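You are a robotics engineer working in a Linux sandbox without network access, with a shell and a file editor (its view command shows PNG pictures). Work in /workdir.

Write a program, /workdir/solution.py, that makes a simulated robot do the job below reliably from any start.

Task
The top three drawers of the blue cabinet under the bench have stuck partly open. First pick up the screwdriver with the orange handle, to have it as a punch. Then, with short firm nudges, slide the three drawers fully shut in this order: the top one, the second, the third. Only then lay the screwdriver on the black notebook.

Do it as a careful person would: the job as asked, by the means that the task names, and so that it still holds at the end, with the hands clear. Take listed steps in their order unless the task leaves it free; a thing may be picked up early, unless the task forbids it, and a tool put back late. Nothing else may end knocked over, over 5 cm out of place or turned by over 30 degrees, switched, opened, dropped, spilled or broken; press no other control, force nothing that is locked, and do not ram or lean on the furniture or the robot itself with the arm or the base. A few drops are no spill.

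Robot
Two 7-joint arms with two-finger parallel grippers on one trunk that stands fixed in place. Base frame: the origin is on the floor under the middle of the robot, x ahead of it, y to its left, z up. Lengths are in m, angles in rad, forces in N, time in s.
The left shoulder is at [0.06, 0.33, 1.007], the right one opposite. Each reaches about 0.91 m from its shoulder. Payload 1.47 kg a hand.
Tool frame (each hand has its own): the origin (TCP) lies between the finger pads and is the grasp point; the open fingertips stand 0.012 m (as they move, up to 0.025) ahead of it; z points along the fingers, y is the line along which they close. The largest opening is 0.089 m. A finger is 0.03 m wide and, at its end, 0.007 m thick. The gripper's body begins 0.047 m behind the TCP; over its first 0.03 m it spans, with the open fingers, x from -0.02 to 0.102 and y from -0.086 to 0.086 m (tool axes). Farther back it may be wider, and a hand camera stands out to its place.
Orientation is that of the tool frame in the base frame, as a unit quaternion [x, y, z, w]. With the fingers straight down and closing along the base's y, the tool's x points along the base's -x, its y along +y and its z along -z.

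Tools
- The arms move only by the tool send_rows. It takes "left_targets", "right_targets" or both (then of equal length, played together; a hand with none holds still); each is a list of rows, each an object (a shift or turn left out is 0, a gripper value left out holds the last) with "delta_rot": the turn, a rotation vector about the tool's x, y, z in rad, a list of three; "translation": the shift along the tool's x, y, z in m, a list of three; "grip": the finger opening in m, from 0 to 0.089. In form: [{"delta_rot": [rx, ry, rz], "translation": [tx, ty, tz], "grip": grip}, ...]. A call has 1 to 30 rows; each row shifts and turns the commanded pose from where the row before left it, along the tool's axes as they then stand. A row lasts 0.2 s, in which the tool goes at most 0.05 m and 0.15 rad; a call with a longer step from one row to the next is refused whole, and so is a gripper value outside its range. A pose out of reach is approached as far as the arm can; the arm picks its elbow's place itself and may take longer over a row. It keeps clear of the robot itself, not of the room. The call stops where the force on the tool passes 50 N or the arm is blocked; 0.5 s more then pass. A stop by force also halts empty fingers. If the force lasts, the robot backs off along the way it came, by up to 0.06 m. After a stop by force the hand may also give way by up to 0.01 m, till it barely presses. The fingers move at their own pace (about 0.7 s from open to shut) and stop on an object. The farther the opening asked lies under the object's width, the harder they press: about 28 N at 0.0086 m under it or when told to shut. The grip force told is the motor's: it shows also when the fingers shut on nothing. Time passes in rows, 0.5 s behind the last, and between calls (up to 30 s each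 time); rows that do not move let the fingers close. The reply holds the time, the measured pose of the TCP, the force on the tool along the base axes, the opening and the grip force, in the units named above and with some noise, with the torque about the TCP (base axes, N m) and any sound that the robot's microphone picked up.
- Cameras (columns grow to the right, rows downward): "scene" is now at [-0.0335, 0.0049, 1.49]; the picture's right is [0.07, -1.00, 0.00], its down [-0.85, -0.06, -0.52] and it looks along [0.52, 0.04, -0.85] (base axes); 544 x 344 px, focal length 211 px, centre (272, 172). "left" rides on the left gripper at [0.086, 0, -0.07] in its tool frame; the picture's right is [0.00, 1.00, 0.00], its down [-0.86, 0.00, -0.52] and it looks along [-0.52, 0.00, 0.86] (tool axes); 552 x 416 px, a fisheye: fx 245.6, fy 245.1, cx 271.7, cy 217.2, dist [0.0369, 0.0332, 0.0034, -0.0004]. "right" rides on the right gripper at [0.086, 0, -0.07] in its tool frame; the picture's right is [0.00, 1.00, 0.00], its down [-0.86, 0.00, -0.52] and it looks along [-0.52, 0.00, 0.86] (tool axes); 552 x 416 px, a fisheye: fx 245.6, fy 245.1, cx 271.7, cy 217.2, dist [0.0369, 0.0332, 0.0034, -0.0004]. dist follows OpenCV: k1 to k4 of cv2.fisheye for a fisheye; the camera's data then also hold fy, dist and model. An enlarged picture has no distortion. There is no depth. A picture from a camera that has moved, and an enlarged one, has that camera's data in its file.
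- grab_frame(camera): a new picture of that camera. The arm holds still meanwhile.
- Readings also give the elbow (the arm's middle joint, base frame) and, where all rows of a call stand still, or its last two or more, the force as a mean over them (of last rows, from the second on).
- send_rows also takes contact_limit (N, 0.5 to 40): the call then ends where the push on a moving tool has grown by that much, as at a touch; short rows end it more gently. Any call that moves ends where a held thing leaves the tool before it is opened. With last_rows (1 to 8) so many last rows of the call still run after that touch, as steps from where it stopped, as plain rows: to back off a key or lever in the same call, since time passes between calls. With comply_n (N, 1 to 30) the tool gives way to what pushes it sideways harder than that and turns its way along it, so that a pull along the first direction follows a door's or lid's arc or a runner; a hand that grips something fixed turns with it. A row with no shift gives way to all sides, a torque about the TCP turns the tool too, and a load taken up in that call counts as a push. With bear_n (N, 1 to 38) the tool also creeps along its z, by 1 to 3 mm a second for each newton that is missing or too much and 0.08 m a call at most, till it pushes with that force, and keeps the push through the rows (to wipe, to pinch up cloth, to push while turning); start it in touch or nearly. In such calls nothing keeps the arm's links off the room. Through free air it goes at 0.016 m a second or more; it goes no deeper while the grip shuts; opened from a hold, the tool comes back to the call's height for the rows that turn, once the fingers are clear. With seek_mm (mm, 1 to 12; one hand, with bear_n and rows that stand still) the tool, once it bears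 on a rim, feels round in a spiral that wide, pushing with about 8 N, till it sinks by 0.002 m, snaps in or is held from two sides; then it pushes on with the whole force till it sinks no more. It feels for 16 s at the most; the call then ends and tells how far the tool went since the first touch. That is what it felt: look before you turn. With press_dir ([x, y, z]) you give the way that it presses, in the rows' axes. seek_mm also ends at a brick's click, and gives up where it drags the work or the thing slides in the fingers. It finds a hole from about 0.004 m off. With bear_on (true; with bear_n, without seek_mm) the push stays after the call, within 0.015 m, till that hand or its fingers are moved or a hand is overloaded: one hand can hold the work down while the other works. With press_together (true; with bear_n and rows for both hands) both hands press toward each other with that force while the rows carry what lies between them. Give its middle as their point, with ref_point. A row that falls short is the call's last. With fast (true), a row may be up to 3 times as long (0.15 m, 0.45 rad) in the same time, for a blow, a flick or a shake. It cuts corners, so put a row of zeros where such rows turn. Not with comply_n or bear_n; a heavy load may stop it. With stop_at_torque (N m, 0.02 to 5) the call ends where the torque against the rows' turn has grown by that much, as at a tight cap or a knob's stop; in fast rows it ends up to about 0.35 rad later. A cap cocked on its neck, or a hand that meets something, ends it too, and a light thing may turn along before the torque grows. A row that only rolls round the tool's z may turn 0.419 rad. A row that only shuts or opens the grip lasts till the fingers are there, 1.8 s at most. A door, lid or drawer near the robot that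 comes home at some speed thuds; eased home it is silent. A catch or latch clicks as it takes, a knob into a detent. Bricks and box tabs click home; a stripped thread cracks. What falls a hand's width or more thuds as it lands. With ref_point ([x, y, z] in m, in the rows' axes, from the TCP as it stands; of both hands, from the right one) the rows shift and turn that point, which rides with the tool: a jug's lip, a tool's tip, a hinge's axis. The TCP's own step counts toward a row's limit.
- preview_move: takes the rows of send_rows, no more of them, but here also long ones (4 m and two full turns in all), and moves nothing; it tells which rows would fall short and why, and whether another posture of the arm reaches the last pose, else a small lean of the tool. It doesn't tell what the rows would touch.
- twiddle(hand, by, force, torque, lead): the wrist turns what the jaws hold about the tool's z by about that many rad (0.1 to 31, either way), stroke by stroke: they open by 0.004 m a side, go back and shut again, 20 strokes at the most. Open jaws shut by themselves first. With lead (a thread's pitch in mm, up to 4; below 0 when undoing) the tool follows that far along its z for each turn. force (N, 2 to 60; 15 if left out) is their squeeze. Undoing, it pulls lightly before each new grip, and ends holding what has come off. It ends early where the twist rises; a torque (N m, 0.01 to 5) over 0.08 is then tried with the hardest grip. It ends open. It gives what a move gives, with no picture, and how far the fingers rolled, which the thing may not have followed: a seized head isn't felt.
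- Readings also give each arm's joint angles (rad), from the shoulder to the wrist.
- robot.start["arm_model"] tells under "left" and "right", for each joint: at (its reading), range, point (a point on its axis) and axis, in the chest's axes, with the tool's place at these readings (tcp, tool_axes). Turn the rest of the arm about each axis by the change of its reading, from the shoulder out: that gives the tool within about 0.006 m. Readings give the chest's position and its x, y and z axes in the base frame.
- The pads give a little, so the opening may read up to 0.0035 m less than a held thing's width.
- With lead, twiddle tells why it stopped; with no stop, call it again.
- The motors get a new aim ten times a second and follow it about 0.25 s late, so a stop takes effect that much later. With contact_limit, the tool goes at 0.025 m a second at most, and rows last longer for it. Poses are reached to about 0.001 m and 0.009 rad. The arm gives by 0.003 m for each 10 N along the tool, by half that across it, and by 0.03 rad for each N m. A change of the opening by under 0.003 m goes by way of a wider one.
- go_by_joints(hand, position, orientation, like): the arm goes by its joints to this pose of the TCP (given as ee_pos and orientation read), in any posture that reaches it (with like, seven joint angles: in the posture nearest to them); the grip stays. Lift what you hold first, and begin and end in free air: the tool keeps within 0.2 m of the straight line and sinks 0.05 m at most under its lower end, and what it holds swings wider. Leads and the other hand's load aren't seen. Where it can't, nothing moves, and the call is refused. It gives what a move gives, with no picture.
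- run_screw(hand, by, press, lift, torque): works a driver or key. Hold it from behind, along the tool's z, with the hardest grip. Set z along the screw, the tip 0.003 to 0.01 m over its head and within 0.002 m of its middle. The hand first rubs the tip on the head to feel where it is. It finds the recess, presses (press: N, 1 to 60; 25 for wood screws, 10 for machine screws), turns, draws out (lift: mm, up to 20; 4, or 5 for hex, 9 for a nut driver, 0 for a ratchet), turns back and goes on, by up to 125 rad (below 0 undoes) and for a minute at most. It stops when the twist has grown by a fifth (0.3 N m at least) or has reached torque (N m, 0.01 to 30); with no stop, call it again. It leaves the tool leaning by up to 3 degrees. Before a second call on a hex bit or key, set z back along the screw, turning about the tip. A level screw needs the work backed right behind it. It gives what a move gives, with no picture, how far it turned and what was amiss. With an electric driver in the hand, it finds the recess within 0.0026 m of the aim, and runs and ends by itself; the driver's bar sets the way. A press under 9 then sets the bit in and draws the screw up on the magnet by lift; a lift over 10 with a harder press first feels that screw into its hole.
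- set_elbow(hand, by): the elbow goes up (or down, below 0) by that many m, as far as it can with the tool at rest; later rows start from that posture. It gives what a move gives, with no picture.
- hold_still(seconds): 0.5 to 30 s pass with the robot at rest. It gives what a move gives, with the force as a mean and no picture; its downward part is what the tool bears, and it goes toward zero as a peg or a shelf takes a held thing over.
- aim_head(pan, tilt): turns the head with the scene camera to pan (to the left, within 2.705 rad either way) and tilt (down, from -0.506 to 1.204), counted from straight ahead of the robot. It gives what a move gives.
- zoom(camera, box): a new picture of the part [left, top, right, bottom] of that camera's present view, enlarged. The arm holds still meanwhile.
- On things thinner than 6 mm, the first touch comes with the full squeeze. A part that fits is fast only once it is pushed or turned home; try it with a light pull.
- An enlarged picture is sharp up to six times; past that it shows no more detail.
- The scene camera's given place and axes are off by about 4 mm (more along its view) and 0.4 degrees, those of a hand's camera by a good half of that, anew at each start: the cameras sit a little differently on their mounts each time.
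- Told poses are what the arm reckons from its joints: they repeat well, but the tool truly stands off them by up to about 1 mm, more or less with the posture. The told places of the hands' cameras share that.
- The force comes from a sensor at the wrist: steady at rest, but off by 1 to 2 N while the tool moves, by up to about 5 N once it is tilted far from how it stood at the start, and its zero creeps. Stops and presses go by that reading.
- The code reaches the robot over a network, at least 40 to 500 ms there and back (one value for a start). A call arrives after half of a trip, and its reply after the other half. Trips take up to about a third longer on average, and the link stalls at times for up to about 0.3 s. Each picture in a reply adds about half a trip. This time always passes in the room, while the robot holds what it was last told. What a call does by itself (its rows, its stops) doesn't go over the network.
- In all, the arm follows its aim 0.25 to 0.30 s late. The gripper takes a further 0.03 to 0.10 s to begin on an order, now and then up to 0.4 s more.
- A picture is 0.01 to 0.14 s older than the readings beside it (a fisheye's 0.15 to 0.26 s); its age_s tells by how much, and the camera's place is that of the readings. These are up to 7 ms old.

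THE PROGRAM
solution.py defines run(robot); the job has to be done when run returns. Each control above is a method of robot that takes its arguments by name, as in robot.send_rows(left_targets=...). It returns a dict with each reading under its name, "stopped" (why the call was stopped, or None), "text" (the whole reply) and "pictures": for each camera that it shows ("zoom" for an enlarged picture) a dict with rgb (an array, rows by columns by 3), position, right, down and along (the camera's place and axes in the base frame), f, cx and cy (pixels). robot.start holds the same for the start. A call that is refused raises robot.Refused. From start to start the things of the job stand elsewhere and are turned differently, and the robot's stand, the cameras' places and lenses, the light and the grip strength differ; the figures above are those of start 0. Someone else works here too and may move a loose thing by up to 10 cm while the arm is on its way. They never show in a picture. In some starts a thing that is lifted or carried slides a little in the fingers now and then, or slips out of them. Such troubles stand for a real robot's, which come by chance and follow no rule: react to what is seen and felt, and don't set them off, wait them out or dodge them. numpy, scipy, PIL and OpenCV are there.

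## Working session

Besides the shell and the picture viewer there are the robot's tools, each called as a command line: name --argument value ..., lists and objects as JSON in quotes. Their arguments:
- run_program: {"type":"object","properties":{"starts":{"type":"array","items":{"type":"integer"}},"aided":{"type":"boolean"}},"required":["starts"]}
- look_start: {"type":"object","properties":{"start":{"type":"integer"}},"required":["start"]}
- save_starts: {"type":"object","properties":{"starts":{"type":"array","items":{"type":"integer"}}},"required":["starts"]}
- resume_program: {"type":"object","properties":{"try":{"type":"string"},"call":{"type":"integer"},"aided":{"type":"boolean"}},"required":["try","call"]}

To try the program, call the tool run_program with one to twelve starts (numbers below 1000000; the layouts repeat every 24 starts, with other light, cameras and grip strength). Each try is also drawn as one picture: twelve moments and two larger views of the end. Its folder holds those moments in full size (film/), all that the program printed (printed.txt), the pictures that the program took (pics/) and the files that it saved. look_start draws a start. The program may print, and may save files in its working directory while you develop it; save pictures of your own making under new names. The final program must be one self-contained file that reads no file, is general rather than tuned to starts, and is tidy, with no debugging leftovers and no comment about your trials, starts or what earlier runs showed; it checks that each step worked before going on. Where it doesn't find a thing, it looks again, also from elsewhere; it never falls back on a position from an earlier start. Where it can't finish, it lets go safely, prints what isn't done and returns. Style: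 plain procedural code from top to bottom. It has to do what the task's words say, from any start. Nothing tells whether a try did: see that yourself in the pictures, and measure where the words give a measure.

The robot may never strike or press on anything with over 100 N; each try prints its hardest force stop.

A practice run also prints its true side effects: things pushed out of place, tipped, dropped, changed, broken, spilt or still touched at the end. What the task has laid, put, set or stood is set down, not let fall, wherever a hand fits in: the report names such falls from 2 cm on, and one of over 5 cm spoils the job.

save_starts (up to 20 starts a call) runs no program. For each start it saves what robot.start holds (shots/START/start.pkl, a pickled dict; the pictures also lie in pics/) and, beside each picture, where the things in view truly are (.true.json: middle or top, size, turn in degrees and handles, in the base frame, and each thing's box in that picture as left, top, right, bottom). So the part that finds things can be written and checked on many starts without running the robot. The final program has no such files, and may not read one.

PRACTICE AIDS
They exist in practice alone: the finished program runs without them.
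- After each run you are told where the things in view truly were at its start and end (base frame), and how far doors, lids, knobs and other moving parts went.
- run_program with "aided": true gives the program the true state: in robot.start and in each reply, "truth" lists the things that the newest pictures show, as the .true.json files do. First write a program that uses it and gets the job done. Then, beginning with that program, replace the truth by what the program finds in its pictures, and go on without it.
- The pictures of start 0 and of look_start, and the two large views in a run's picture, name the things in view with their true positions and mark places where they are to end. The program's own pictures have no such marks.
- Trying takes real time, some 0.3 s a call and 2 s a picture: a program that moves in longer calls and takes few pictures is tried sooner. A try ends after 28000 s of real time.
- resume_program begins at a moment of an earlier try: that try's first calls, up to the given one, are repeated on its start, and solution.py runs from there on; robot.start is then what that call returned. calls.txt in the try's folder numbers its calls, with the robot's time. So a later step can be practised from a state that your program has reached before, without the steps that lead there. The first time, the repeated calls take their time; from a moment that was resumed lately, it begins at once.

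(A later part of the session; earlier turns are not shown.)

```bash
cd /workdir && cat src/b_see.py
```

```text
# ---------------------------------------------------------------- seeing

def project(picture, points):
    """Pixels of points in a hand's fisheye picture, and their angles off its axis."""
    offset = points - picture["position"]
    x, y, z = offset @ picture["right"], offset @ picture["down"], offset @ picture["along"]
    radius = np.hypot(x, y) + 1e-9
    angle = np.arctan2(radius, z)
    scale = angle * np.polyval([*picture["dist"][::-1], 1], angle ** 2) / radius
    return np.stack([picture["cx"] + picture["f"] * scale * x, picture["cy"] + picture["fy"] * scale * y], -1), angle


def sample(job, picture, image, points):
    """What `image` shows at a grid of points; NaN where they are out of view or behind the robot."""
    pixels, angle = project(picture, points)
    values = cv2.remap(image.astype(np.float32), pixels.astype(np.float32), None, cv2.INTER_LINEAR,
                       borderValue=float("nan"))
    centres, radii = (np.concatenate(parts) for parts in zip(*(body_now(job, hand) for hand in HANDS)))
    offset = centres - picture["position"]
    distance = np.linalg.norm(offset, axis=1)
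    ahead = (distance > 0.05) & (distance > radii) & (offset @ picture["along"] > 0)
    cosines = unit(points - picture["position"]) @ unit(offset[ahead]).T
    hidden = (cosines > np.sqrt(1 - (radii[ahead] / distance[ahead]) ** 2)).any(-1)
    values[hidden | (angle > 1.08)] = np.nan
    return values


def log_colours(picture):
    """Logarithms of red, green and blue, with the picture's colour cast taken out."""
    colours = np.log(cv2.GaussianBlur(picture["rgb"].astype(np.float32), (0, 0), 0.6) + 6)
    grey = colours.mean(-1, keepdims=True)
    lit = (grey[..., 0] > np.percentile(grey, 50)) & (picture["rgb"].max(-1) < 252)
    return colours - np.median((colours - grey)[lit], axis=0)


def blueness(picture):
    red, _, blue = np.moveaxis(log_colours(picture), -1, 0)
    return ((blue - red > 0.4) & (red < np.log(75))).astype(np.float32)


def orangeness(picture):
    red, green, blue = np.moveaxis(log_colours(picture), -1, 0)
    hue_fits = (red - green > 0.45 * (green - blue)) & (green - blue > 0.2 * (red - green)) & (red > np.log(35))
    pale = np.clip((red - np.log(110)) / 0.5, 0, 1)
    return np.clip((red - blue) / (0.5 - 0.25 * pale) * 2 - 1.5, 0, 1) * hue_fits


def known_mean(values, axis):
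    return np.nansum(values, axis) / np.maximum(np.isfinite(values).sum(axis), 1)


def find_bench(job, pictures):
    """Set the bench frame by the longest straight step from dark to bright at the height of the bench top."""
    cell = 0.004
    x, y = np.meshgrid(np.arange(-0.4, 1.4, cell), np.arange(-1.2, 1.2, cell), indexing="ij")
    plans = [sample(job, picture, log_colours(picture).mean(-1), np.stack([x, y, np.full_like(x, BENCH_TOP)], -1))
             for picture in pictures]
    u, v = np.meshgrid(np.arange(0.2, 0.95, cell), np.arange(-0.9, 0.9, 0.012), indexing="ij")
    best = (0.0, 0.0, 0.0)
    for yaw in np.radians(np.arange(-75, 75.1, 1.0)):
        rows = ((u * np.cos(yaw) - v * np.sin(yaw) - x[0, 0]) / cell).astype(np.float32)
        columns = ((u * np.sin(yaw) + v * np.cos(yaw) - y[0, 0]) / cell).astype(np.float32)
        strips = np.array([cv2.remap(plan, columns, rows, cv2.INTER_LINEAR, borderValue=float("nan"))
                           for plan in plans])
        steps = np.nansum(np.clip(strips[:, 4:] - strips[:, :-4], -0.6, 0.6), (0, 2))
        best = max(best, (steps.max(), yaw, u[np.argmax(steps) + 2, 0]))
    job["yaw"], job["origin"] = best[1], best[2] * heading(best[1])
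    if not refine_edge(job, pictures):
        return False
    u, v = np.meshgrid(np.arange(-0.16, -0.01, cell), np.arange(-1.0, 1.0, cell), indexing="ij")
    blue = sum(np.nan_to_num(sample(job, picture, blueness(picture), from_bench(job, u + 0.06, v, LIP_MIDDLE[0])))
               for picture in pictures)
    cover = ndimage.uniform_filter1d(np.minimum(blue.sum(0), 3) / 3, int(CABINET_WIDE / cell))
    job["origin"] = from_bench(job, 0.0, np.median(v[0, cover > cover.max() - 0.02]), 0.0)
    return cover.max() > 0.4


def refine_edge(job, pictures):
    """Fit the bench frame closely to the edge of the bench top."""
    u, v = np.meshgrid(np.arange(-0.02, 0.0205, 0.001), np.arange(-0.6, 0.6, 0.01), indexing="ij")
    found = []
    for picture in pictures:
        light = sample(job, picture, picture["rgb"].mean(-1), from_bench(job, u, v, BENCH_TOP))
        for profile, along in zip(light.T, v[0]):
            if np.isfinite(profile).all() and profile[-8:].mean() > 1.5 * profile[:12].mean():
                slope = ndimage.gaussian_filter1d(profile, 1.5, order=1)
                weight = np.maximum(slope - 0.6 * slope.max(), 0)
                found.append((along, weight @ u[:, 0] / weight.sum()))
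    if len(found) < 25:
        return False
    along, depth = np.array(found).T
    weight = np.ones(len(found))
    for _ in range(6):
        slope, offset = np.polyfit(along, depth, 1, w=weight)
        weight = 1 / np.hypot(1, (depth - slope * along - offset) / 0.001)
    job["origin"], job["yaw"] = from_bench(job, offset, 0.0, 0.0), job["yaw"] - np.arctan(slope)
    return True


def find_openings(job, picture):
    """How far each drawer stands out, from the front edges of the silver pulls under the bench; None if unclear."""
    eye_u, _, eye_z = to_bench(job, picture["position"])
    slopes = np.arange((0.05 - eye_u) / (eye_z - 0.775), (-0.2 - eye_u) / (eye_z - 0.55), -0.001)
    slope, v = np.meshgrid(slopes, np.linspace(-0.22, 0.22, 45), indexing="ij")
    points, colours = from_bench(job, eye_u + slope * (eye_z - 0.66), v, 0.66), log_colours(picture)
    red, blue = (sample(job, picture, colours[..., channel], points) for channel in (0, 2))
    seen = np.isfinite(red).sum(1) >= 5
    if seen.mean() < 0.7:
        return None
    red, blue = (np.interp(np.arange(len(seen)), np.flatnonzero(seen), np.nanmedian(rows[seen], 1))
                 for rows in (red, blue))
    edges = find_peaks(-ndimage.gaussian_filter1d(red, 3, order=1), height=0.008)[0]
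    edges, openings = edges[red[edges] > red.max() - 1.7], []
    for height in LIP_MIDDLE:
        places = eye_u + slopes * (eye_z - height - LIP_TALL / 2)
        for edge in edges[places[edges] < LIP_SHUT + 0.006]:
            pull = (places > places[edge]) & (places < places[edge] + 0.6 * PULL_DEEP)
            if (blue - red)[pull].max() < 0.3 and red[pull].min() > red[edge] - 0.8:
                break
        else:
            return None
        openings.append(LIP_SHUT - places[edge])
        edges = edges[places[edges] < places[edge] - 0.6 * PULL_DEEP]
    return np.array(openings)


def centre_cabinet(job, picture, opening):
    """Move the bench frame along the edge to the middle of the top pull, where silver lies before blue."""
    cell, lip, top = 0.003, LIP_SHUT - opening, LIP_MIDDLE[0] + LIP_TALL / 2
    u, v = np.meshgrid(np.linspace(0.008, 0.026, 5), np.arange(-0.6, 0.6, cell), indexing="ij")
    red = log_colours(picture)[..., 0]
    step = known_mean(sample(job, picture, red, from_bench(job, lip + u, v, top))
                      - sample(job, picture, red, from_bench(job, lip + PULL_DEEP + u, v, top)), 0)
    cover = ndimage.uniform_filter1d(np.clip(step, 0, 0.8) / 0.8, int(PULL_LONG / cell))
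    job["origin"] = from_bench(job, 0.0, v[0, np.argmax(cover)], 0.0)
    return cover.max() > 0.75


def find_notebook(job, picture):
    """Middle of the top and yaw of the long side of the dark rectangle on the bench; None if unseen."""
    cell, top = 0.004, BENCH_TOP + BOOK_THICK
    grey = log_colours(picture).mean(-1)
    u, v = np.meshgrid(np.arange(-0.06, 0.34, cell), np.arange(-0.85, 0.85, cell), indexing="ij")
    plan = sample(job, picture, grey, from_bench(job, u, v, top - BOOK_THICK / 2))
    plan[(u < 0.0) | (u > 0.265)] = np.nan
    side, along = np.repeat([[1, 0], [0, 1], [-1, 0], [0, -1]], 16, axis=0), np.tile(np.linspace(-0.9, 0.9, 16), 4)
    outline = (side + along[:, None] * side[:, ::-1]) * [BOOK_LONG / 2, BOOK_WIDE / 2]

    def contrast(middle, yaw, reach):
        turn = level_axes(yaw)[:2, :2]
        inside, outside = (ndimage.map_coordinates(
            plan, np.moveaxis((middle[..., None, :] + (outline + way * reach * side) @ turn.T - [u[0, 0], v[0, 0]])
                              / cell, -1, 0), order=1, cval=np.nan) for way in (-1, 1))
        return np.clip(outside - inside, -0.45, 0.45) / 0.45

    middles = np.stack([u, v], -1)[25:75:2, ::2].reshape(-1, 2)
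    scores = [(np.nansum(contrast(middles, yaw, 0.012), -1), yaw) for yaw in np.radians(np.arange(0, 180, 6))]
    score, yaw = max(scores, key=lambda pair: pair[0].max())
    start = np.array([*middles[np.argmax(score)], yaw])
    fit = minimize(lambda pose: -np.nansum(contrast(pose[:2], pose[2], 0.005)), start, method="Nelder-Mead",
                   options={"initial_simplex": np.vstack([start, start + np.diag([0.006, 0.006, 0.06])])}).x
    edges = contrast(fit[:2], fit[2], 0.009).reshape(4, -1)
    plain = np.nansum(edges, 1) > 4
    if np.nansum(edges) < 22 or np.nanmean(edges) < 0.65 or not (plain[::2].any() and plain[1::2].any()):
        return None
    return from_bench(job, fit[0], fit[1], top), job["yaw"] + fit[2]


def fit_handle(picture, pose_of, starts, steps):
    """Fit a drawing of the handle to the orange in a picture.

    Gives the pose, the shares of the drawn butt and collar that lie on orange, and the area that fits.
    """
    ring = np.linspace(0, 2 * np.pi, 20, endpoint=False)[:, None, None]
    along, radius = np.array([outline for _, outline in HANDLE_PARTS]).reshape(-1, 2).T[..., None]

    def outlines(values):
        middle, axis = pose_of(values)
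        across = unit(np.cross(axis, picture["position"] - middle))
        points = middle + along * axis + radius * (np.cos(ring) * across + np.sin(ring) * np.cross(axis, across))
        pixels = project(picture, points)[0].swapaxes(0, 1).reshape(len(HANDLE_PARTS), -1, 2)
        distances = np.abs(along.reshape(len(HANDLE_PARTS), -1).mean(1) - (picture["position"] - middle) @ axis)
        return pixels, np.argsort(-distances)

    corners = np.concatenate([outlines(start)[0].reshape(-1, 2) for start in starts])
    size = np.ptp(corners, axis=0)
    low, scale = corners.min(0) - 0.2 * size.max(), 300 / size.max()
    shape = tuple(int(n) for n in (size + 0.4 * size.max()) * scale)
    gain = cv2.warpAffine(2 * orangeness(picture).astype(np.float32) - 1,
                          np.column_stack([scale * np.eye(2), -scale * low]), shape)

    def drawing(values):
        pixels, far_to_near = outlines(values)
        canvas = np.zeros(gain.shape, np.uint8)
        for part in far_to_near:
            hull = cv2.convexHull(np.round(np.clip((pixels[part] - low) * scale, -2000, 2000) * 16).astype(np.int32))
            cv2.fillConvexPoly(canvas, hull, int(part + 1) * HANDLE_PARTS[part][0], shift=4)
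        return canvas

    def misfit(values):
        canvas = drawing(values)
        return -cv2.mean(gain, canvas)[0] * cv2.countNonZero(canvas)

    def descend(start, reach):
        simplex = np.vstack([start, start + reach * np.diag(steps)])
        return minimize(misfit, start, method="Nelder-Mead",
                        options={"initial_simplex": simplex, "xatol": 2e-4, "fatol": 3, "maxfev": 300}).x

    best = descend(min((descend(start, 1) for start in sorted(starts, key=misfit)[:3]), key=misfit), -0.5)
    canvas = drawing(best)
    shares = [(gain[canvas == label] > 0).sum() / max((canvas == label).sum(), 1) for label in (1, 3)]
    return pose_of(best), shares, -misfit(best) / scale ** 2


def on_notebook(job, point, margin=0.0):
    if job["book"] is None:
        return False
    local = (point - job["book"][0]) @ level_axes(job["book"][1])
    return (np.abs(local[..., :2]) < np.array([BOOK_LONG, BOOK_WIDE]) / 2 - margin).all(-1)


def find_screwdriver(job, picture):
    """Pose of the screwdriver lying on the bench, from its two orange ends; None if unseen."""
    cell = 0.002
    u, v = np.meshgrid(np.arange(-0.05, 0.36, cell), np.arange(-0.85, 0.85, cell), indexing="ij")
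    points = from_bench(job, u, v, BENCH_TOP + REST_HEIGHT)
    labels, count = ndimage.label(np.nan_to_num(sample(job, picture, orangeness(picture), points)) > 0.5)
    spots = [points[labels == label].mean(0) for label in range(1, count + 1)
             if 5e-5 < (labels == label).sum() * cell ** 2 < 4e-3]
    best = (0.0, None)
    for butt, collar in itertools.permutations(spots, 2):
        if 0.055 < np.linalg.norm(collar - butt) < 0.12:
            middle = 0.55 * butt + 0.45 * collar
            height = BENCH_TOP + REST_HEIGHT + BOOK_THICK * on_notebook(job, middle)
            pose, shares, area = fit_handle(
                picture, lambda values: (np.array([*values[:2], height]), heading(values[2], REST_PITCH)),
                [np.array([*middle[:2], yaw_of(collar - butt)])], [0.004, 0.004, 0.06])
            if min(shares) > 0.35 and max(shares) > 0.7 and area > best[0]:
                best = (area, pose)
    return best[1]


def find_hold(job, picture, hand, guess):
    """The screwdriver's pose in the tool frame, seen by the hand that holds it; None if unseen."""
    position, rotation = pose_now(job, hand)
    way = np.sign(guess[1][0])

    def pose_of(values):
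        axis = unit(np.array([way * np.cos(values[3]), values[4], np.sin(values[3])]))
        return position + rotation @ values[:3], rotation @ axis

    starts = [np.array([*(guess[0] + slide * guess[1]), np.arcsin(guess[1][2]) + pitch, guess[1][1]])
              for slide in (-0.016, -0.008, 0, 0.008, 0.016) for pitch in np.linspace(-0.6, 0.6, 9)]
    (middle, axis), shares, _ = fit_handle(picture, pose_of, starts, [0.003, 0.002, 0.003, 0.05, 0.02])
    if max(shares) < 0.75:
        return None
    return (middle - position) @ rotation * [1, 0, 1], axis @ rotation
```

```bash
cd /workdir && cat src/c_plan.py src/d_move.py
```

```text
# ---------------------------------------------------------------- planning

def joint_cost(arm, joints):
    """Grows toward the joints' limits and toward a stretched arm; infinite where they are too near."""
    room = np.minimum(joints - arm["range"][:, 0], arm["range"][:, 1] - joints).min(-1)
    cost = 3 * np.maximum(0.45 - room, 0) + 2 * np.maximum(1.1 - joints[..., 3], 0)
    return np.where((room > 0.12) & (joints[..., 3] > 0.65), cost, np.inf)


def clearance_cost(clear):
    return np.where(clear > MIN_CLEAR, 60 * np.maximum(GOOD_CLEAR - clear, 0), np.inf)


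def rate_strokes(job, hand, starts, ends, rotations, balls, rooms, here):
    """Cost and first posture of straight moves of the tool. `rooms` holds the obstacles at points along them.

    With `here`, the arms' present postures count too; without, the other arm is taken to be out of the way.
    """
    arm = job["arms"][hand]
    first, reached = postures(arm, starts, rotations)
    costs = np.where(reached, 0.0, np.inf)
    joints = first.copy()
    for part, boxes in zip(np.linspace(0, 1, len(rooms)), rooms):
        alive = np.nonzero(np.isfinite(costs))
        position = (starts + part * (ends - starts))[alive[0]]
        joints[alive], arrived = converge(arm, joints[alive], position, rotations[alive[0]], 6 if part else 1)
        swing = np.abs(joints[alive] - first[alive]).max(-1)
        cost = joint_cost(arm, joints[alive]) + 3 * np.maximum(swing - 0.5, 0)
        cost += clearance_cost(clearance(job, hand, joints[alive], balls, boxes, here))
        costs[alive] = np.maximum(costs[alive], np.where(arrived & (swing < 1.0), cost, np.inf))
    if here:
        costs += 0.08 * np.linalg.norm(first - joints_now(job, hand), axis=-1)
    return costs.min(1), first[np.arange(len(first)), costs.argmin(1)]


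def best_stroke(job, hand, starts, ends, rotations, dislikes, balls, rooms, here):
    """The cheapest of these straight moves. They are tried in the order of their dislike, a batch at a time.

    After repeated setbacks the dislikes are shaken up, so that another move gets its turn.
    """
    dislikes = dislikes + job["random"].uniform(0, 0.7 * max(job["setbacks"] - 1, 0), len(dislikes))
    starts, ends = (np.broadcast_to(points, (len(rotations), 3)) for points in (starts, ends))
    clear = np.minimum(*(box_clearance(boxes, hand_centres(balls, points, rotations), balls[:, 3], balls[:, 4])
                         for points, boxes in ((starts, rooms[0]), (ends, rooms[-1]))))
    wrists = ends - WRIST_BEHIND * rotations[..., 2]
    near = np.linalg.norm(wrists - job["arms"][hand]["point"][1], axis=-1) < WRIST_REACH
    bounds = np.where(near, dislikes + clearance_cost(clear), np.inf)
    order = np.argsort(bounds)[:np.isfinite(bounds).sum()]
    best = {"cost": np.inf}
    for batch in np.split(order, range(60, len(order), 60)):
        if not len(batch) or bounds[batch[0]] > best["cost"] - 0.4:
            break
        costs, joints = rate_strokes(job, hand, starts[batch], ends[batch], rotations[batch], balls, rooms, here)
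        costs += dislikes[batch]
        if costs.min() < best["cost"]:
            index = batch[costs.argmin()]
            best = {"cost": costs.min(), "joints": joints[costs.argmin()], "index": index,
                    "start": starts[index], "end": ends[index], "rotation": rotations[index]}
    return best


def turned(axis, angles):
    return Rotation.from_rotvec(np.multiply.outer(angles, axis)).as_matrix()


def facing_down(yaw, tilt):
    """Tool orientations with the camera looking toward `yaw` and the fingers tilted that way from straight down."""
    fingers, back = heading(yaw, np.pi / 2 - tilt), -heading(yaw, -tilt)
    return np.stack([back, np.cross(fingers, back), fingers], -1)


def plan_parking(job, hand):
    """A place high up at the arm's own side."""
    side = np.sign(job["arms"][hand]["point"][0][1])
    x, y, z, yaw = combinations((0.25, 0.15, 0.05), (0.66, 0.58, 0.74), (1.22, 1.12), (0.0, -0.8, 0.8))
    places = np.stack([x, side * y, z], -1)
    return best_stroke(job, hand, places, places, facing_down(yaw, 0.0), 0.01 * np.arange(len(x)),
                       balls_now(job, hand), [obstacles(job)], True)


def plan_overview(job, hand, along):
    """A place before the bench, near v = `along`, from where the camera sees the bench top and the pulls."""
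    u, v, z, yaw, tilt = combinations((-0.25, -0.19, -0.31), np.linspace(-0.24, 0.24, 7), (1.25, 1.17),
                                      np.linspace(-0.6, 0.6, 5), (0.38, 0.2))
    rotations = facing_down(job["yaw"] + yaw, tilt)
    places = from_bench(job, u, along + v, z) - rotations @ CAMERA
    dislikes = 6 * np.abs(u + 0.25) + 6 * np.abs(v) + 4 * (1.25 - z) + 1.5 * np.abs(yaw) + 3 * (0.38 - tilt)
    return best_stroke(job, hand, places, places, rotations, dislikes, balls_now(job, hand), [obstacles(job)], True)


def planned_hold(way, tilt, lean=0.0):
    """Hold for a grasp with the tip toward `way` along the tool's x, as deep as the bench lets the fingers go."""
    corners = FINGER_WIDE / 2 * abs(np.sin(tilt - REST_PITCH)) + (HELD_GAP[1] / 2 + 0.004) * abs(np.sin(lean))
    inside = (REST_HEIGHT - 0.0015 - corners) / (np.cos(tilt - REST_PITCH) * np.cos(lean))
    return np.array([0.0, 0.0, FINGER_AHEAD - inside]), np.array([way * np.cos(tilt), 0.0, np.sin(tilt)])


def approach_poses(hold, middles, axes, leans):
    """Where the tool hovers, where it ends and how it is turned when the screwdriver lies in these poses."""
    rotations = hand_rotation(hold[1], axes, leans)
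    ends = middles - rotations @ hold[0]
    return ends - HOVER * unit(rotations[..., 2] - UP), ends, rotations


def bench_rooms(job):
    return [obstacles(job, ("bench", "notebook"))] * 2


def plan_pick(job, hand, way, tilt, lying, here=False):
    """The approach to the lying screwdriver for this grasp."""
    leans = np.array([0.0, -0.17, 0.17, -0.3, 0.3])
    holds = [planned_hold(way, tilt, lean) for lean in leans]
    poses = [np.array(part) for part in zip(*(approach_poses(hold, *lying, lean) for hold, lean in zip(holds, leans)))]
    dislikes = np.array([np.inf if FINGER_AHEAD - hold[0][2] < 0.004 else 10 * abs(lean)
                         for hold, lean in zip(holds, leans)])
    plans = [dict(best_stroke(job, hand, *poses, dislikes + dislike, hand_balls(gap), bench_rooms(job), here), gap=gap)
             for gap, dislike in ((WIDE_GAP, 0.0), (NARROW_GAP, 1.0))]
    plan = min(plans, key=lambda plan: plan["cost"])
    if "index" in plan:
        plan.update(hold=holds[plan["index"]], lean=leans[plan["index"]])
    return plan


def plan_nudges(job, hand, hold, drawer, here=False):
    """The stroke that takes the tip from just before a drawer's lip to where the lip is when it is shut.

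    The two pads make a hinge about which the handle turns easily. So the push should have no lever about it,
    and it had best stand upright, so that a turn about it cannot take the tip over or under the lip.
    """
    v, yaw, roll, pitch = combinations(np.linspace(-0.24, 0.24, 9), np.radians([0, -15, 15, -30, 30, -45, 45]),
                                       np.radians([0, -25, 25, -50, 50, -70, 70, -90, 90, -110, 110]),
                                       np.radians([0, -9, 9]))
    inward, leftward, _ = level_axes(job["yaw"]).T
    rotations = turned(inward, roll) @ turned(UP, yaw) @ turned(leftward, pitch) @ hand_rotation(hold[1], inward, 0.0)
    ends = from_bench(job, LIP_SHUT, v, LIP_MIDDLE[drawer]) - rotations @ tip_of(hold)
    starts = ends - (job["openings"][drawer] + STAND_OFF) * inward
    dislikes = np.abs(v) + 3 * yaw ** 2 + 1.5 * np.cos(roll) ** 2 + 7 * np.abs(pitch)
    rooms = []
    for left in (1.0, 0.5, 0.0):
        openings = job["openings"] * np.concatenate([np.zeros(drawer), [left], np.ones(len(DRAWERS) - drawer - 1)])
        rooms.append(obstacles(job, ("cabinet", *DRAWERS[:drawer + 1]), openings))
    balls = hand_balls(HELD_GAP[1], hold)
    balls[:-2, 4] = 0
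    return best_stroke(job, hand, starts, ends, rotations, dislikes, balls, rooms, here)


def plan_laying(job, hand, hold, here=False):
    """The approach that lays the screwdriver on the middle of the notebook, best along it."""
    long, wide, yaw, lean = combinations((0.0, -0.025, 0.025), (0.0, -0.02, 0.02), np.radians(np.arange(0, 360, 15)),
                                         (0.0, -0.17, 0.17, -0.3, 0.3))
    centres = job["book"][0] + np.stack([long, wide, np.zeros_like(long)], -1) @ level_axes(job["book"][1]).T
    axes = heading(job["book"][1] + yaw, REST_PITCH)
    middles = centres - MIDDLE * axes * [1, 1, 0] + REST_HEIGHT * UP
    overhang = (np.maximum(np.abs(long) + (TIP - MIDDLE) * np.abs(np.cos(yaw)) - BOOK_LONG / 2 + 0.01, 0)
                + np.maximum(np.abs(wide) + (TIP - MIDDLE) * np.abs(np.sin(yaw)) - BOOK_WIDE / 2 + 0.01, 0))
    dislikes = 60 * overhang + 12 * np.hypot(long, wide) + 8 * np.abs(lean)
    plan = best_stroke(job, hand, *approach_poses(hold, middles, axes, lean), dislikes,
                       hand_balls(NARROW_GAP, hold), bench_rooms(job), here)
    if "index" in plan:
        plan.update(lying=(middles[plan["index"]], axes[plan["index"]]), lean=lean[plan["index"]])
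    return plan


def work_left(job, hand, hold):
    """Cost of the rest of the job with this hold; a part that needs a new grasp first costs a fixed sum."""
    nudging = 0.0
    for drawer in np.flatnonzero(~job["shut"])[::-1]:
        nudging += plan_nudges(job, hand, hold, drawer)["cost"]
        if not np.isfinite(nudging):
            return 3 * REGRASP
    laying = plan_laying(job, hand, hold)["cost"]
    return min(nudging, REGRASP) + min(laying, 3 * REGRASP if job["shut"].all() else REGRASP)


def grasps():
    """All grasps as (dislike, hand, way, tilt), the squarest first."""
    return sorted((7 * tilt ** 2, hand, way, REST_PITCH + tilt) for hand in HANDS for way in (-1, 1)
                  for tilt in np.radians([0, -15, 15, -28, 28, -40, 40]))


def choose_grasp(job):
    """The grasp that makes the pick and the rest of the job cheapest."""
    picks = sorted((dislike + plan_pick(job, *grasp, job["lying"])["cost"], grasp) for dislike, *grasp in grasps())
    best = (np.inf, None)
    for cost, (hand, way, tilt) in picks:
        if cost < min(best[0], picks[0][0] + 5):
            best = min(best, (cost + work_left(job, hand, planned_hold(way, tilt)), (hand, way, tilt)))
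    return best[1]


def plan_resting(job, hand, hold, again):
    """The approach that sets the screwdriver on a free part of the bench; with `again`, for a better grasp."""
    u, v, yaw = combinations((0.09, 0.14), np.linspace(-0.5, 0.5, 11), np.radians(np.arange(0, 360, 30)))
    axes = heading(job["yaw"] + yaw, REST_PITCH)
    middles = from_bench(job, u, v, BENCH_TOP + REST_HEIGHT) - MIDDLE / 2 * axes * [1, 1, 0]
    line = middles[:, None] + np.linspace(BUTT, TIP, 6)[:, None] * axes[:, None]
    depth = to_bench(job, line)[..., 0]
    free = (depth.min(1) > 0.03) & (depth.max(1) < 0.24) & ~np.any(on_notebook(job, line, -0.055), axis=-1)
    middles, axes = middles[free], axes[free]
    dislikes = np.linalg.norm(middles[:, :2], axis=-1)
    if again:
        regrasps = []
        for dislike, taker, way, tilt in grasps()[:12]:
            new = planned_hold(way, tilt)
            picks = rate_strokes(job, taker, *approach_poses(new, middles, axes, 0.0), hand_balls(WIDE_GAP),
                                 bench_rooms(job), False)[0]
            regrasps.append(dislike + picks + work_left(job, taker, new))
        dislikes += np.min(regrasps, axis=0)
    plan = best_stroke(job, hand, *approach_poses(hold, middles, axes, 0.0), dislikes, hand_balls(NARROW_GAP, hold),
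                       bench_rooms(job), True)
    if "index" in plan:
        plan.update(lying=(middles[plan["index"]], axes[plan["index"]]), lean=0.0)
    return plan


def plan_path(job, hand, goal):
    """Postures that lead to the goal through free air: two random trees grown toward each other, then shortened."""
    arm, balls, boxes, random = job["arms"][hand], balls_now(job, hand), obstacles(job), job["random"]
    ends = np.array([joints_now(job, hand), goal])
    at_ends = clearance(job, hand, ends, balls, boxes) - 0.003

    def reach(start, target):
        line = np.linspace(start, target, int(np.linalg.norm(target - start) / 0.05) + 2)
        needed = (at_ends + 0.08 * np.linalg.norm(line[:, None] - ends, axis=-1)).min(-1)
        blocked = clearance(job, hand, line, balls, boxes) < np.minimum(needed, GOOD_CLEAR)
        return line[max(np.argmax(blocked) - 2, 0)] if blocked.any() else target

    def grow(tree, target):
        parent = int(np.argmin(np.linalg.norm(np.array([branch[-1] for branch in tree]) - target, axis=1)))
        tree.append(tree[parent] + [reach(tree[parent][-1], target)])
        return tree[-1][-1]

    trees = ([[ends[0]]], [[ends[1]]])
    low, high = arm["range"].T + [[0.15], [-0.15]]
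    low[3] = 0.65
    for attempt in range(1500):
        side = attempt % 2
        seed = trees[side][random.integers(len(trees[side]))][-1]
        target = np.clip(seed + random.normal(size=7) * random.uniform(0.1, 0.7), low, high) if attempt else ends[0]
        newest = grow(trees[side], target)
        if np.array_equal(grow(trees[1 - side], newest), newest):
            break
    else:
        return None
    path = trees[0][-1] + trees[1][-1][-2::-1]
    for _ in range(60 if attempt else 0):
        i, j = sorted(random.choice(len(path) - 1, 2, replace=False))
        cut = [path[k] + random.uniform() * (path[k + 1] - path[k]) for k in (i, j)]
        if np.array_equal(reach(*cut), cut[1]):
            path = path[:i + 1] + cut + path[j + 1:]
    steps = [path[0]]
    while len(path) > 1:
        path = path[next((k for k in range(len(path) - 1, 1, -1)
                          if np.array_equal(reach(path[0], path[k]), path[k])), 1):]
        steps += straight_steps(arm, steps[-1], path[0])
    return steps[1:]


def straight_steps(arm, start, end):
    """Halve a move by joints until the tool keeps near a straight line in each piece."""
    places = tool_pose(arm, np.linspace(start, end, 9))[0]
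    stray = np.linalg.norm(places - np.linspace(places[0], places[-1], 9), axis=1).max()
    if stray < 0.1 and places[:, 2].min() > places[[0, -1], 2].min() - 0.03 and np.abs(end - start).max() < 2:
        return [end]
    return straight_steps(arm, start, (start + end) / 2) + straight_steps(arm, (start + end) / 2, end)


# ---------------------------------------------------------------- moving

def command(job, control, **arguments):
    """Call a control of the robot, keep its readings, and notice a lost screwdriver or an unwanted stop."""
    job["reading"] = reply = control(**arguments)
    if job["holder"] and not HELD_GAP[0] < reply[job["holder"] + "_finger_gap"] < HELD_GAP[1]:
        job["holder"] = None
        raise Setback("the screwdriver slipped out of the fingers")
    if reply["stopped"] and "contact_limit" not in arguments:
        raise Setback(f"a move was {reply['stopped']}")
    return reply


def send(job, hand, rows, **options):
    return command(job, job["robot"].send_rows, **{hand + "_targets": rows}, **options)


def set_grip(job, hand, gap):
    return send(job, hand, [{"grip": gap}])


def slide(job, hand, position, rotation=None, step=0.02, **options):
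    """Move the tool along a straight line; gives the robot's reply."""
    place, now = pose_now(job, hand)
    turn = Rotation.from_matrix(now.T @ (now if rotation is None else rotation)).as_rotvec()
    count = min(30, 1 + int(max(np.linalg.norm(position - place) / step, np.linalg.norm(turn) / 0.08)))
    rows = [{"translation": ((position - place) @ now @ turned(turn, row / count) / count).tolist(),
             "delta_rot": (turn / count).tolist()} for row in range(count)]
    return send(job, hand, rows, **options)


def go_to(job, hand, joints, halvings=3):
    """Go to a posture by the joints. Where the robot refuses, go by halves, and slide the tool over a short piece."""
    position, rotation = tool_pose(job["arms"][hand], joints)
    try:
        command(job, job["robot"].go_by_joints, hand=hand, position=position.tolist(),
                orientation=Rotation.from_matrix(rotation).as_quat().tolist(), like=joints.tolist())
    except job["robot"].Refused:
        now = joints_now(job, hand)
        if np.abs(joints - now).max() < 0.45:
            slide(job, hand, position, rotation)
        elif halvings:
            go_to(job, hand, (now + joints) / 2, halvings - 1)
            go_to(job, hand, joints, halvings - 1)


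def travel(job, hand, plan):
    """Take an arm through free air to the first posture of a plan."""
    if not np.isfinite(plan["cost"]):
        raise Setback(f"the {hand} arm has no free posture for its next move")
    for _ in range(5):
        if np.abs(joints_now(job, hand) - plan["joints"]).max() < 0.05:
            return
        for joints in plan_path(job, hand, plan["joints"]) or []:
            go_to(job, hand, joints)
            if np.abs(joints_now(job, hand) - joints).max() > 0.15:
                break
        else:
            if np.linalg.norm(pose_now(job, hand)[0] - plan["start"]) < 0.01:
                return
    raise Setback(f"the {hand} arm found no way to its next place")


def park(job, hand):
    if abs(pose_now(job, hand)[0][1]) < 0.56 or pose_now(job, hand)[0][2] < 1.1:
        travel(job, hand, plan_parking(job, hand))


def look(job, hand):
    return job["robot"].grab_frame(camera=hand)["pictures"][hand]
```

```bash
cd /workdir && cat src/e_steps.py src/z_dev.py
```

```text
# ---------------------------------------------------------------- the steps of the job

def find_workplace(job):
    """Find the bench's edge and the cabinet; if they are not in view, swing the hands' cameras about."""
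    if find_bench(job, [job["robot"].start["pictures"][hand] for hand in HANDS]):
        return
    for yaw, tilt in ((0.0, 0.3), (0.5, 0.0), (-0.5, 0.0), (0.0, -0.3)):
        for hand in HANDS:
            slide(job, hand, pose_now(job, hand)[0], facing_down(yaw, tilt))
        if find_bench(job, [look(job, hand) for hand in HANDS]):
            return
    raise Stuck("the bench and the cabinet were not found")


def overview(job, hand, along):
    """Look over the bench from before it, and note where the drawers and the things are. Tells what was seen."""
    park(job, OTHER[hand])
    travel(job, hand, plan_overview(job, hand, along))
    picture = look(job, hand)
    refine_edge(job, [picture])
    seen = {"openings": find_openings(job, picture), "book": find_notebook(job, picture)}
    if seen["openings"] is not None:
        job["centred"] = job["centred"] or centre_cabinet(job, picture, seen["openings"][0])
        job["shut"] &= seen["openings"] < 0.015
        job["openings"] = np.where(job["shut"], 0.0, np.maximum(seen["openings"], 0.0))
    if seen["book"] is not None:
        job["book"] = seen["book"]
    if not job["holder"]:
        seen["lying"] = find_screwdriver(job, picture)
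        job["lying"] = seen["lying"] or job["lying"]
    return {name for name, value in seen.items() if value is not None}


def survey(job, *wanted):
    """Look from one place after another until all that is wanted has been seen."""
    missing = set(wanted)
    for along in (0.05, 0.3, -0.2, 0.15, -0.08, 0.42, -0.35):
        side = from_bench(job, -0.25, along, 0.0)[1]
        if job["holder"]:
            job["hand"] = job["holder"]
        elif job["hand"] is None or abs(side) > 0.25:
            job["hand"] = "left" if side > 0 else "right"
        try:
            missing -= overview(job, job["hand"], along)
        except Setback as setback:
            print(f"Looking from elsewhere: {setback}.")
        if not missing:
            return
    names = {"openings": "the drawers' pulls", "book": "the notebook", "lying": "the screwdriver"}
    raise Stuck(" and ".join(names[name] for name in sorted(missing)) + " could not be found")


def see_hold(job):
    """Measure how the screwdriver sits in the fingers now."""
    hand = job["holder"]
    for _ in range(2):
        hold = find_hold(job, look(job, hand), hand, job["hold"])
        if hold is not None:
            job["hold"] = (hold[0] + job["bias"], hold[1])
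            return
        command(job, job["robot"].hold_still, seconds=0.5)
    raise Setback("the handle is not to be made out in the fingers")


def same_pose(first, second, distance, angle):
    return np.linalg.norm(first[0] - second[0]) < distance and first[1] @ second[1] > np.cos(angle)


def pick_up(job):
    """Take the screwdriver by its grip."""
    if job["lying"] is None:
        survey(job, "lying")
    grasp = choose_grasp(job)
    lying, job["lying"] = job["lying"], None
    if grasp is None:
        raise Setback("no grasp reaches the screwdriver")
    hand = job["hand"] = grasp[0]
    park(job, OTHER[hand])
    plan = plan_pick(job, *grasp, lying, here=True)
    set_grip(job, hand, plan["gap"])
    travel(job, hand, plan)

    seen = find_screwdriver(job, look(job, hand))
    if seen is None or not same_pose(seen, lying, 0.02, 0.2):
        job["lying"] = seen
        raise Setback("the screwdriver is not where it was")
    above, grip, rotation = approach_poses(plan["hold"], *seen, plan["lean"])
    slide(job, hand, above + 0.4 * (grip - above), rotation)
    slide(job, hand, grip, rotation, contact_limit=6)
    there = find_screwdriver(job, look(job, hand))
    if (np.linalg.norm(pose_now(job, hand)[0] - grip) > 0.005 or there is None
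            or not same_pose(there, seen, 0.01, 0.15)):
        job["lying"] = there
        slide(job, hand, above)
        raise Setback("the fingers did not come down round the handle")

    if not HELD_GAP[0] < set_grip(job, hand, 0.0)[hand + "_finger_gap"] < HELD_GAP[1]:
        set_grip(job, hand, plan["gap"])
        slide(job, hand, above)
        raise Setback("the fingers did not close on the handle")
    job["holder"], job["hold"], job["bias"] = hand, plan["hold"], np.zeros(3)
    see_hold(job)
    position, rotation = pose_now(job, hand)
    # The handle still lies on the bench, so an error in its height is the camera's and is taken out from now on.
    job["bias"] = np.clip(seen[0] - position - rotation @ job["hold"][0], -0.007, 0.007)[2] * rotation[2] * [1, 0, 1]
    slide(job, hand, above)
    see_hold(job)


def nudge_home(job, plan, drawer):
    """Nudge a drawer along the planned stroke; ends early if the screwdriver has shifted too far for that plan."""
    hand, inward, rotation = job["holder"], heading(job["yaw"]), plan["rotation"]
    home = plan["end"] + rotation @ tip_of(job["hold"])

    def tool_place(short):
        return home - short * inward - rotation @ tip_of(job["hold"])

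    nudges = int(np.ceil(max(job["openings"][drawer] - EASE, 0.0) / NUDGE))
    stops = np.linspace(job["openings"][drawer], EASE, nudges + 1)
    heard = ""
    for before, after in zip(stops, stops[1:]):
        see_hold(job)
        if np.linalg.norm(tool_place(0.0) - plan["end"]) > 0.015:
            return
        slide(job, hand, tool_place(before + DRAW_BACK), rotation)
        heard += slide(job, hand, tool_place(after), rotation, step=0.045)["text"]
        job["openings"][drawer] = after
        heard += slide(job, hand, tool_place(after + DRAW_BACK), rotation)["text"]
    slide(job, hand, tool_place(EASE), rotation)
    touch = slide(job, hand, tool_place(-EASE), rotation, step=0.0015, contact_limit=5)
    felt = touch["stopped"] and np.linalg.norm(tool_place(0.0) - pose_now(job, hand)[0]) < 0.007
    if not (felt or "click" in heard + touch["text"]):
        raise Setback(f"the {DRAWERS[drawer]} drawer was neither felt nor heard to come home")
    job["openings"][drawer], job["shut"][drawer] = 0.0, True


def shut_drawer(job):
    """Bring the tip before the highest open drawer and nudge it. Gives False if this hold cannot do it."""
    hand, drawer = job["holder"], int(np.argmin(job["shut"]))
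    plan = plan_nudges(job, hand, job["hold"], drawer, here=True)
    if not np.isfinite(plan["cost"]) or abs(job["hold"][1][2]) > 0.85:
        return False
    travel(job, hand, plan)
    try:
        nudge_home(job, plan, drawer)
    except Setback as setback:
        slide(job, hand, plan["start"], plan["rotation"])
        survey(job, "openings")
        raise setback
    slide(job, hand, pose_now(job, hand)[0] - 0.03 * heading(job["yaw"]))
    return True


def set_down(job, plan):
    """From above its place, lower the screwdriver until it rests, let go and rise."""
    hand = job["holder"]
    above, rest, rotation = approach_poses(job["hold"], *plan["lying"], plan["lean"])
    slide(job, hand, rest + 0.25 * (above - rest), rotation)
    stopped = slide(job, hand, rest - 0.011 * UP, rotation, step=0.002, contact_limit=4)["stopped"]
    if not stopped or pose_now(job, hand)[0][2] > rest[2] + 0.015:
        slide(job, hand, above)
        raise Setback("the screwdriver did not come to rest where it should")
    job["holder"] = None
    set_grip(job, hand, NARROW_GAP)
    slide(job, hand, above)
    job["lying"] = find_screwdriver(job, look(job, hand))


def rest_on_bench(job, again=True):
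    """Set the screwdriver on a free part of the bench; with `again`, where a better grasp can take it."""
    plan = plan_resting(job, job["holder"], job["hold"], again)
    travel(job, job["holder"], plan)
    see_hold(job)
    set_down(job, plan)


def lay_on_notebook(job):
    """Lay the screwdriver on the notebook. Gives False if this hold cannot do it."""
    hand = job["holder"]
    plan = plan_laying(job, hand, job["hold"], here=True)
    if not np.isfinite(plan["cost"]):
        return False
    travel(job, hand, plan)
    planned, hold = job["book"], job["hold"]
    seen = find_notebook(job, look(job, hand))
    if seen is None:
        survey(job, "book")
        raise Setback("the notebook is not where it was")
    job["book"] = seen
    see_hold(job)
    if (np.linalg.norm(seen[0] - planned[0]) > 0.025 or abs(np.sin(seen[1] - planned[1])) > 0.2
            or not same_pose(hold, job["hold"], 0.012, 0.12)):
        raise Setback("the notebook or the screwdriver has shifted")
    plan["lying"] = (plan["lying"][0] + seen[0] - planned[0], plan["lying"][1])
    set_down(job, plan)
    return True


def next_step(job):
    """Do whatever comes next; gives True when the job is seen to be done."""
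    if job["holder"] is None:
        pick_up(job)
    elif not job["shut"].all():
        if not shut_drawer(job):
            rest_on_bench(job)
        elif job["shut"].all():
            survey(job, "openings", "book")
    elif not lay_on_notebook(job):
        rest_on_bench(job)
    else:
        survey(job, "book", "lying")
        grip, middle = job["lying"][0], job["lying"][0] + MIDDLE * job["lying"][1]
        return job["shut"].all() and on_notebook(job, grip) and on_notebook(job, middle, 0.03)
    return False


def work(job):
    """Take step after step until the job is done; after a setback, go on from how things then stand."""
    find_workplace(job)
    survey(job, "openings", "book", "lying")
    for _ in range(40):
        try:
            if next_step(job):
                return
            job["setbacks"] = 0
        except Setback as setback:
            print(f"Trying again: {setback}.")
            job["setbacks"] += 1
            if job["setbacks"] > 6:
                break
    raise Stuck("too many steps went wrong")


def let_go(job):
    """Set the screwdriver down on the bench, if it is held, and take that hand away."""
    for _ in range(3):
        hand = job["holder"]
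        if hand is None:
            return
        try:
            rest_on_bench(job, again=False)
            park(job, hand)
        except Setback as setback:
            print(f"While letting go: {setback}.")


def run(robot):
    job = {"robot": robot, "reading": robot.start, "arms": {hand: build_arm(robot.start, hand) for hand in HANDS},
           "random": np.random.default_rng(0), "setbacks": 0, "hand": None, "centred": False,
           "openings": np.full(len(DRAWERS), 0.14), "shut": np.zeros(len(DRAWERS), bool),
           "book": None, "lying": None, "holder": None, "hold": None, "bias": None}
    try:
        work(job)
    except (Stuck, Setback) as reason:
        let_go(job)
        undone = [f"shutting the {name} drawer" for name, shut in zip(DRAWERS, job["shut"]) if not shut]
        print(f"Stopped, as {reason}. Not done: {', '.join(undone + ['laying the screwdriver on the notebook'])}.")
    else:
        print("Done: the three drawers are shut and the screwdriver lies on the notebook.")


# ================================================================ development only
import pickle, time
np.set_printoptions(precision=3, suppress=True, linewidth=200)
DEV = {"n": 0}
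import builtins
def log(text):
    with open("log.txt", "a") as f: f.write(text + "\n")
def print(text):
    builtins.print(text); log(">>> " + text)
def dev_truth(reply):
    return {t["name"]: t for t in reply.get("truth", [])}
def look(job, hand):
    reply = job["robot"].grab_frame(camera=hand)
    DEV["n"] += 1; DEV["truth"] = dev_truth(reply)
    import sys
    who = sys._getframe(1).f_code.co_name
    keep = {k: v for k, v in job.items() if k not in ("robot", "random")}
    keep["reading"] = {k: v for k, v in job["reading"].items() if k not in ("pictures",)}
    pic = dict(reply["pictures"][hand]); pic["rgb"] = cv2.imencode(".png", pic["rgb"])[1]
    pickle.dump({"job": keep, "hand": hand, "picture": pic, "truth": DEV["truth"], "who": who}, open(f"look_{DEV['n']:03d}_{who}.pkl", "wb"))
    return reply["pictures"][hand]
def dev_wrap(name, after):
    inner = globals()[name]
    def outer(*a, **k):
        t = time.process_time(); r = inner(*a, **k)
        try: text = after(r, *a, **k)
        except Exception as e: text = f"dev error {e!r}"
        if text is not None: log(f"[{a[0]['reading']['clock']:6.1f} #{DEV['n']}] {name} {text} ({time.process_time() - t:.1f}s)")
        return r
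    globals()[name] = outer
def dev_sd():
    t = DEV.get("truth", {}).get("cross screwdriver")
    if t is None: return None
    g, c = np.array(t["handles"][0]), np.array(t["centre"])
    return g, c, t
def dev_hold(r, job, picture, hand, guess):
    if r is None: return "None"
    p, R = pose_now(job, hand); text = f"mid {(r[0]+job["bias"])*1000} pitch {np.degrees(np.arcsin(r[1][2])):.1f}"
    if dev_sd():
        g, c, t = dev_sd(); a = unit(c - g)
        text += f" true mid {(g - p) @ R*1000} pitch {np.degrees(np.arcsin((a @ R)[2]) + REST_PITCH):.1f} y {(a @ R)[1]:.2f} " + " ".join(f"{x['now']}" for n, x in DEV["truth"].items() if "drawer" in n)
    return text
def dev_lying(r, job, picture):
    if r is None: return "None"
    text = f"{to_bench(job, r[0])} {np.degrees(yaw_of(r[1])):.0f}"
    if dev_sd():
        g, c, t = dev_sd(); text += f" err {(r[0] - g) * 1000} {np.degrees(wrap(yaw_of(r[1]) - np.radians(t['yaw']))):.1f}"
    return text
def dev_book(r, job, picture):
    if r is None: return "None"
    text = f"{to_bench(job, r[0])} {np.degrees(r[1]):.0f}"
    t = DEV.get("truth", {}).get("notebook")
    if t: text += f" err {(r[0] - t['centre'])[:2] * 1000} {(np.degrees(r[1]) - t['yaw']) % 180 - 90:.1f}"
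    return text
def dev_plan(r, job, hand, *a, **k):
    return f"{hand} cost {r['cost']:.2f} {r.get('start')} q {r.get('joints')}" if k.get("here", True) and (k.get("here") or len(a) < 2 or a[-1] is True or a[-1] is False) else None
def dev_command(r, job, control, **a):
    if "like" in a:
        e = joints_now(job, a["hand"]) - a["like"]
        return f"joints {a['hand']} off {np.abs(e).max():.3f} {r['stopped'] or ''}"
    h = "left" if "left_targets" in a else "right"
    if r["stopped"] or "heard" in r["text"] or "contact_limit" in a:
        return f"{h} {to_bench(job, pose_now(job, h)[0])} F {r[h + '_contact_force']} gap {r[h + '_finger_gap']} {(r['stopped'] or '')[:18]} {r['text'][r['text'].find('heard'):][:40].splitlines()[0] if 'heard' in r['text'] else ''}"
dev_wrap("find_hold", dev_hold); dev_wrap("find_screwdriver", dev_lying); dev_wrap("find_notebook", dev_book)
dev_wrap("find_openings", lambda r, job, p: f"{r} eye {to_bench(job, p['position'])} origin {job['origin']} yaw {np.degrees(job['yaw']):.2f}")
dev_wrap("centre_cabinet", lambda r, job, *a: f"{r} origin {job['origin']}")
dev_wrap("choose_grasp", lambda r, job: f"{r}")
dev_wrap("plan_path", lambda r, job, hand, goal: f"{hand} {None if r is None else len(r)}")
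dev_wrap("travel", lambda r, job, hand, plan: f"{hand} cost {plan['cost']:.2f} at {to_bench(job, plan['start'])} q {plan['joints']}")
dev_wrap("command", dev_command)
dev_wrap("go_to", lambda r, job, hand, joints, halvings=3: f"halved {halvings}" if halvings < 3 else None)
def dev_nudges(r, job, hand, hold, drawer, here=False):
    if here and "index" in r:
        R = level_axes(job["yaw"]).T @ r["rotation"]
        return f"{drawer} cost {r['cost']:.2f} axis {R @ hold[1]} fingers {R[:, 2]} hinge load {np.cross(R @ hold[1], R[:, 1])[0]:.2f}"
dev_wrap("plan_nudges", dev_nudges)
```

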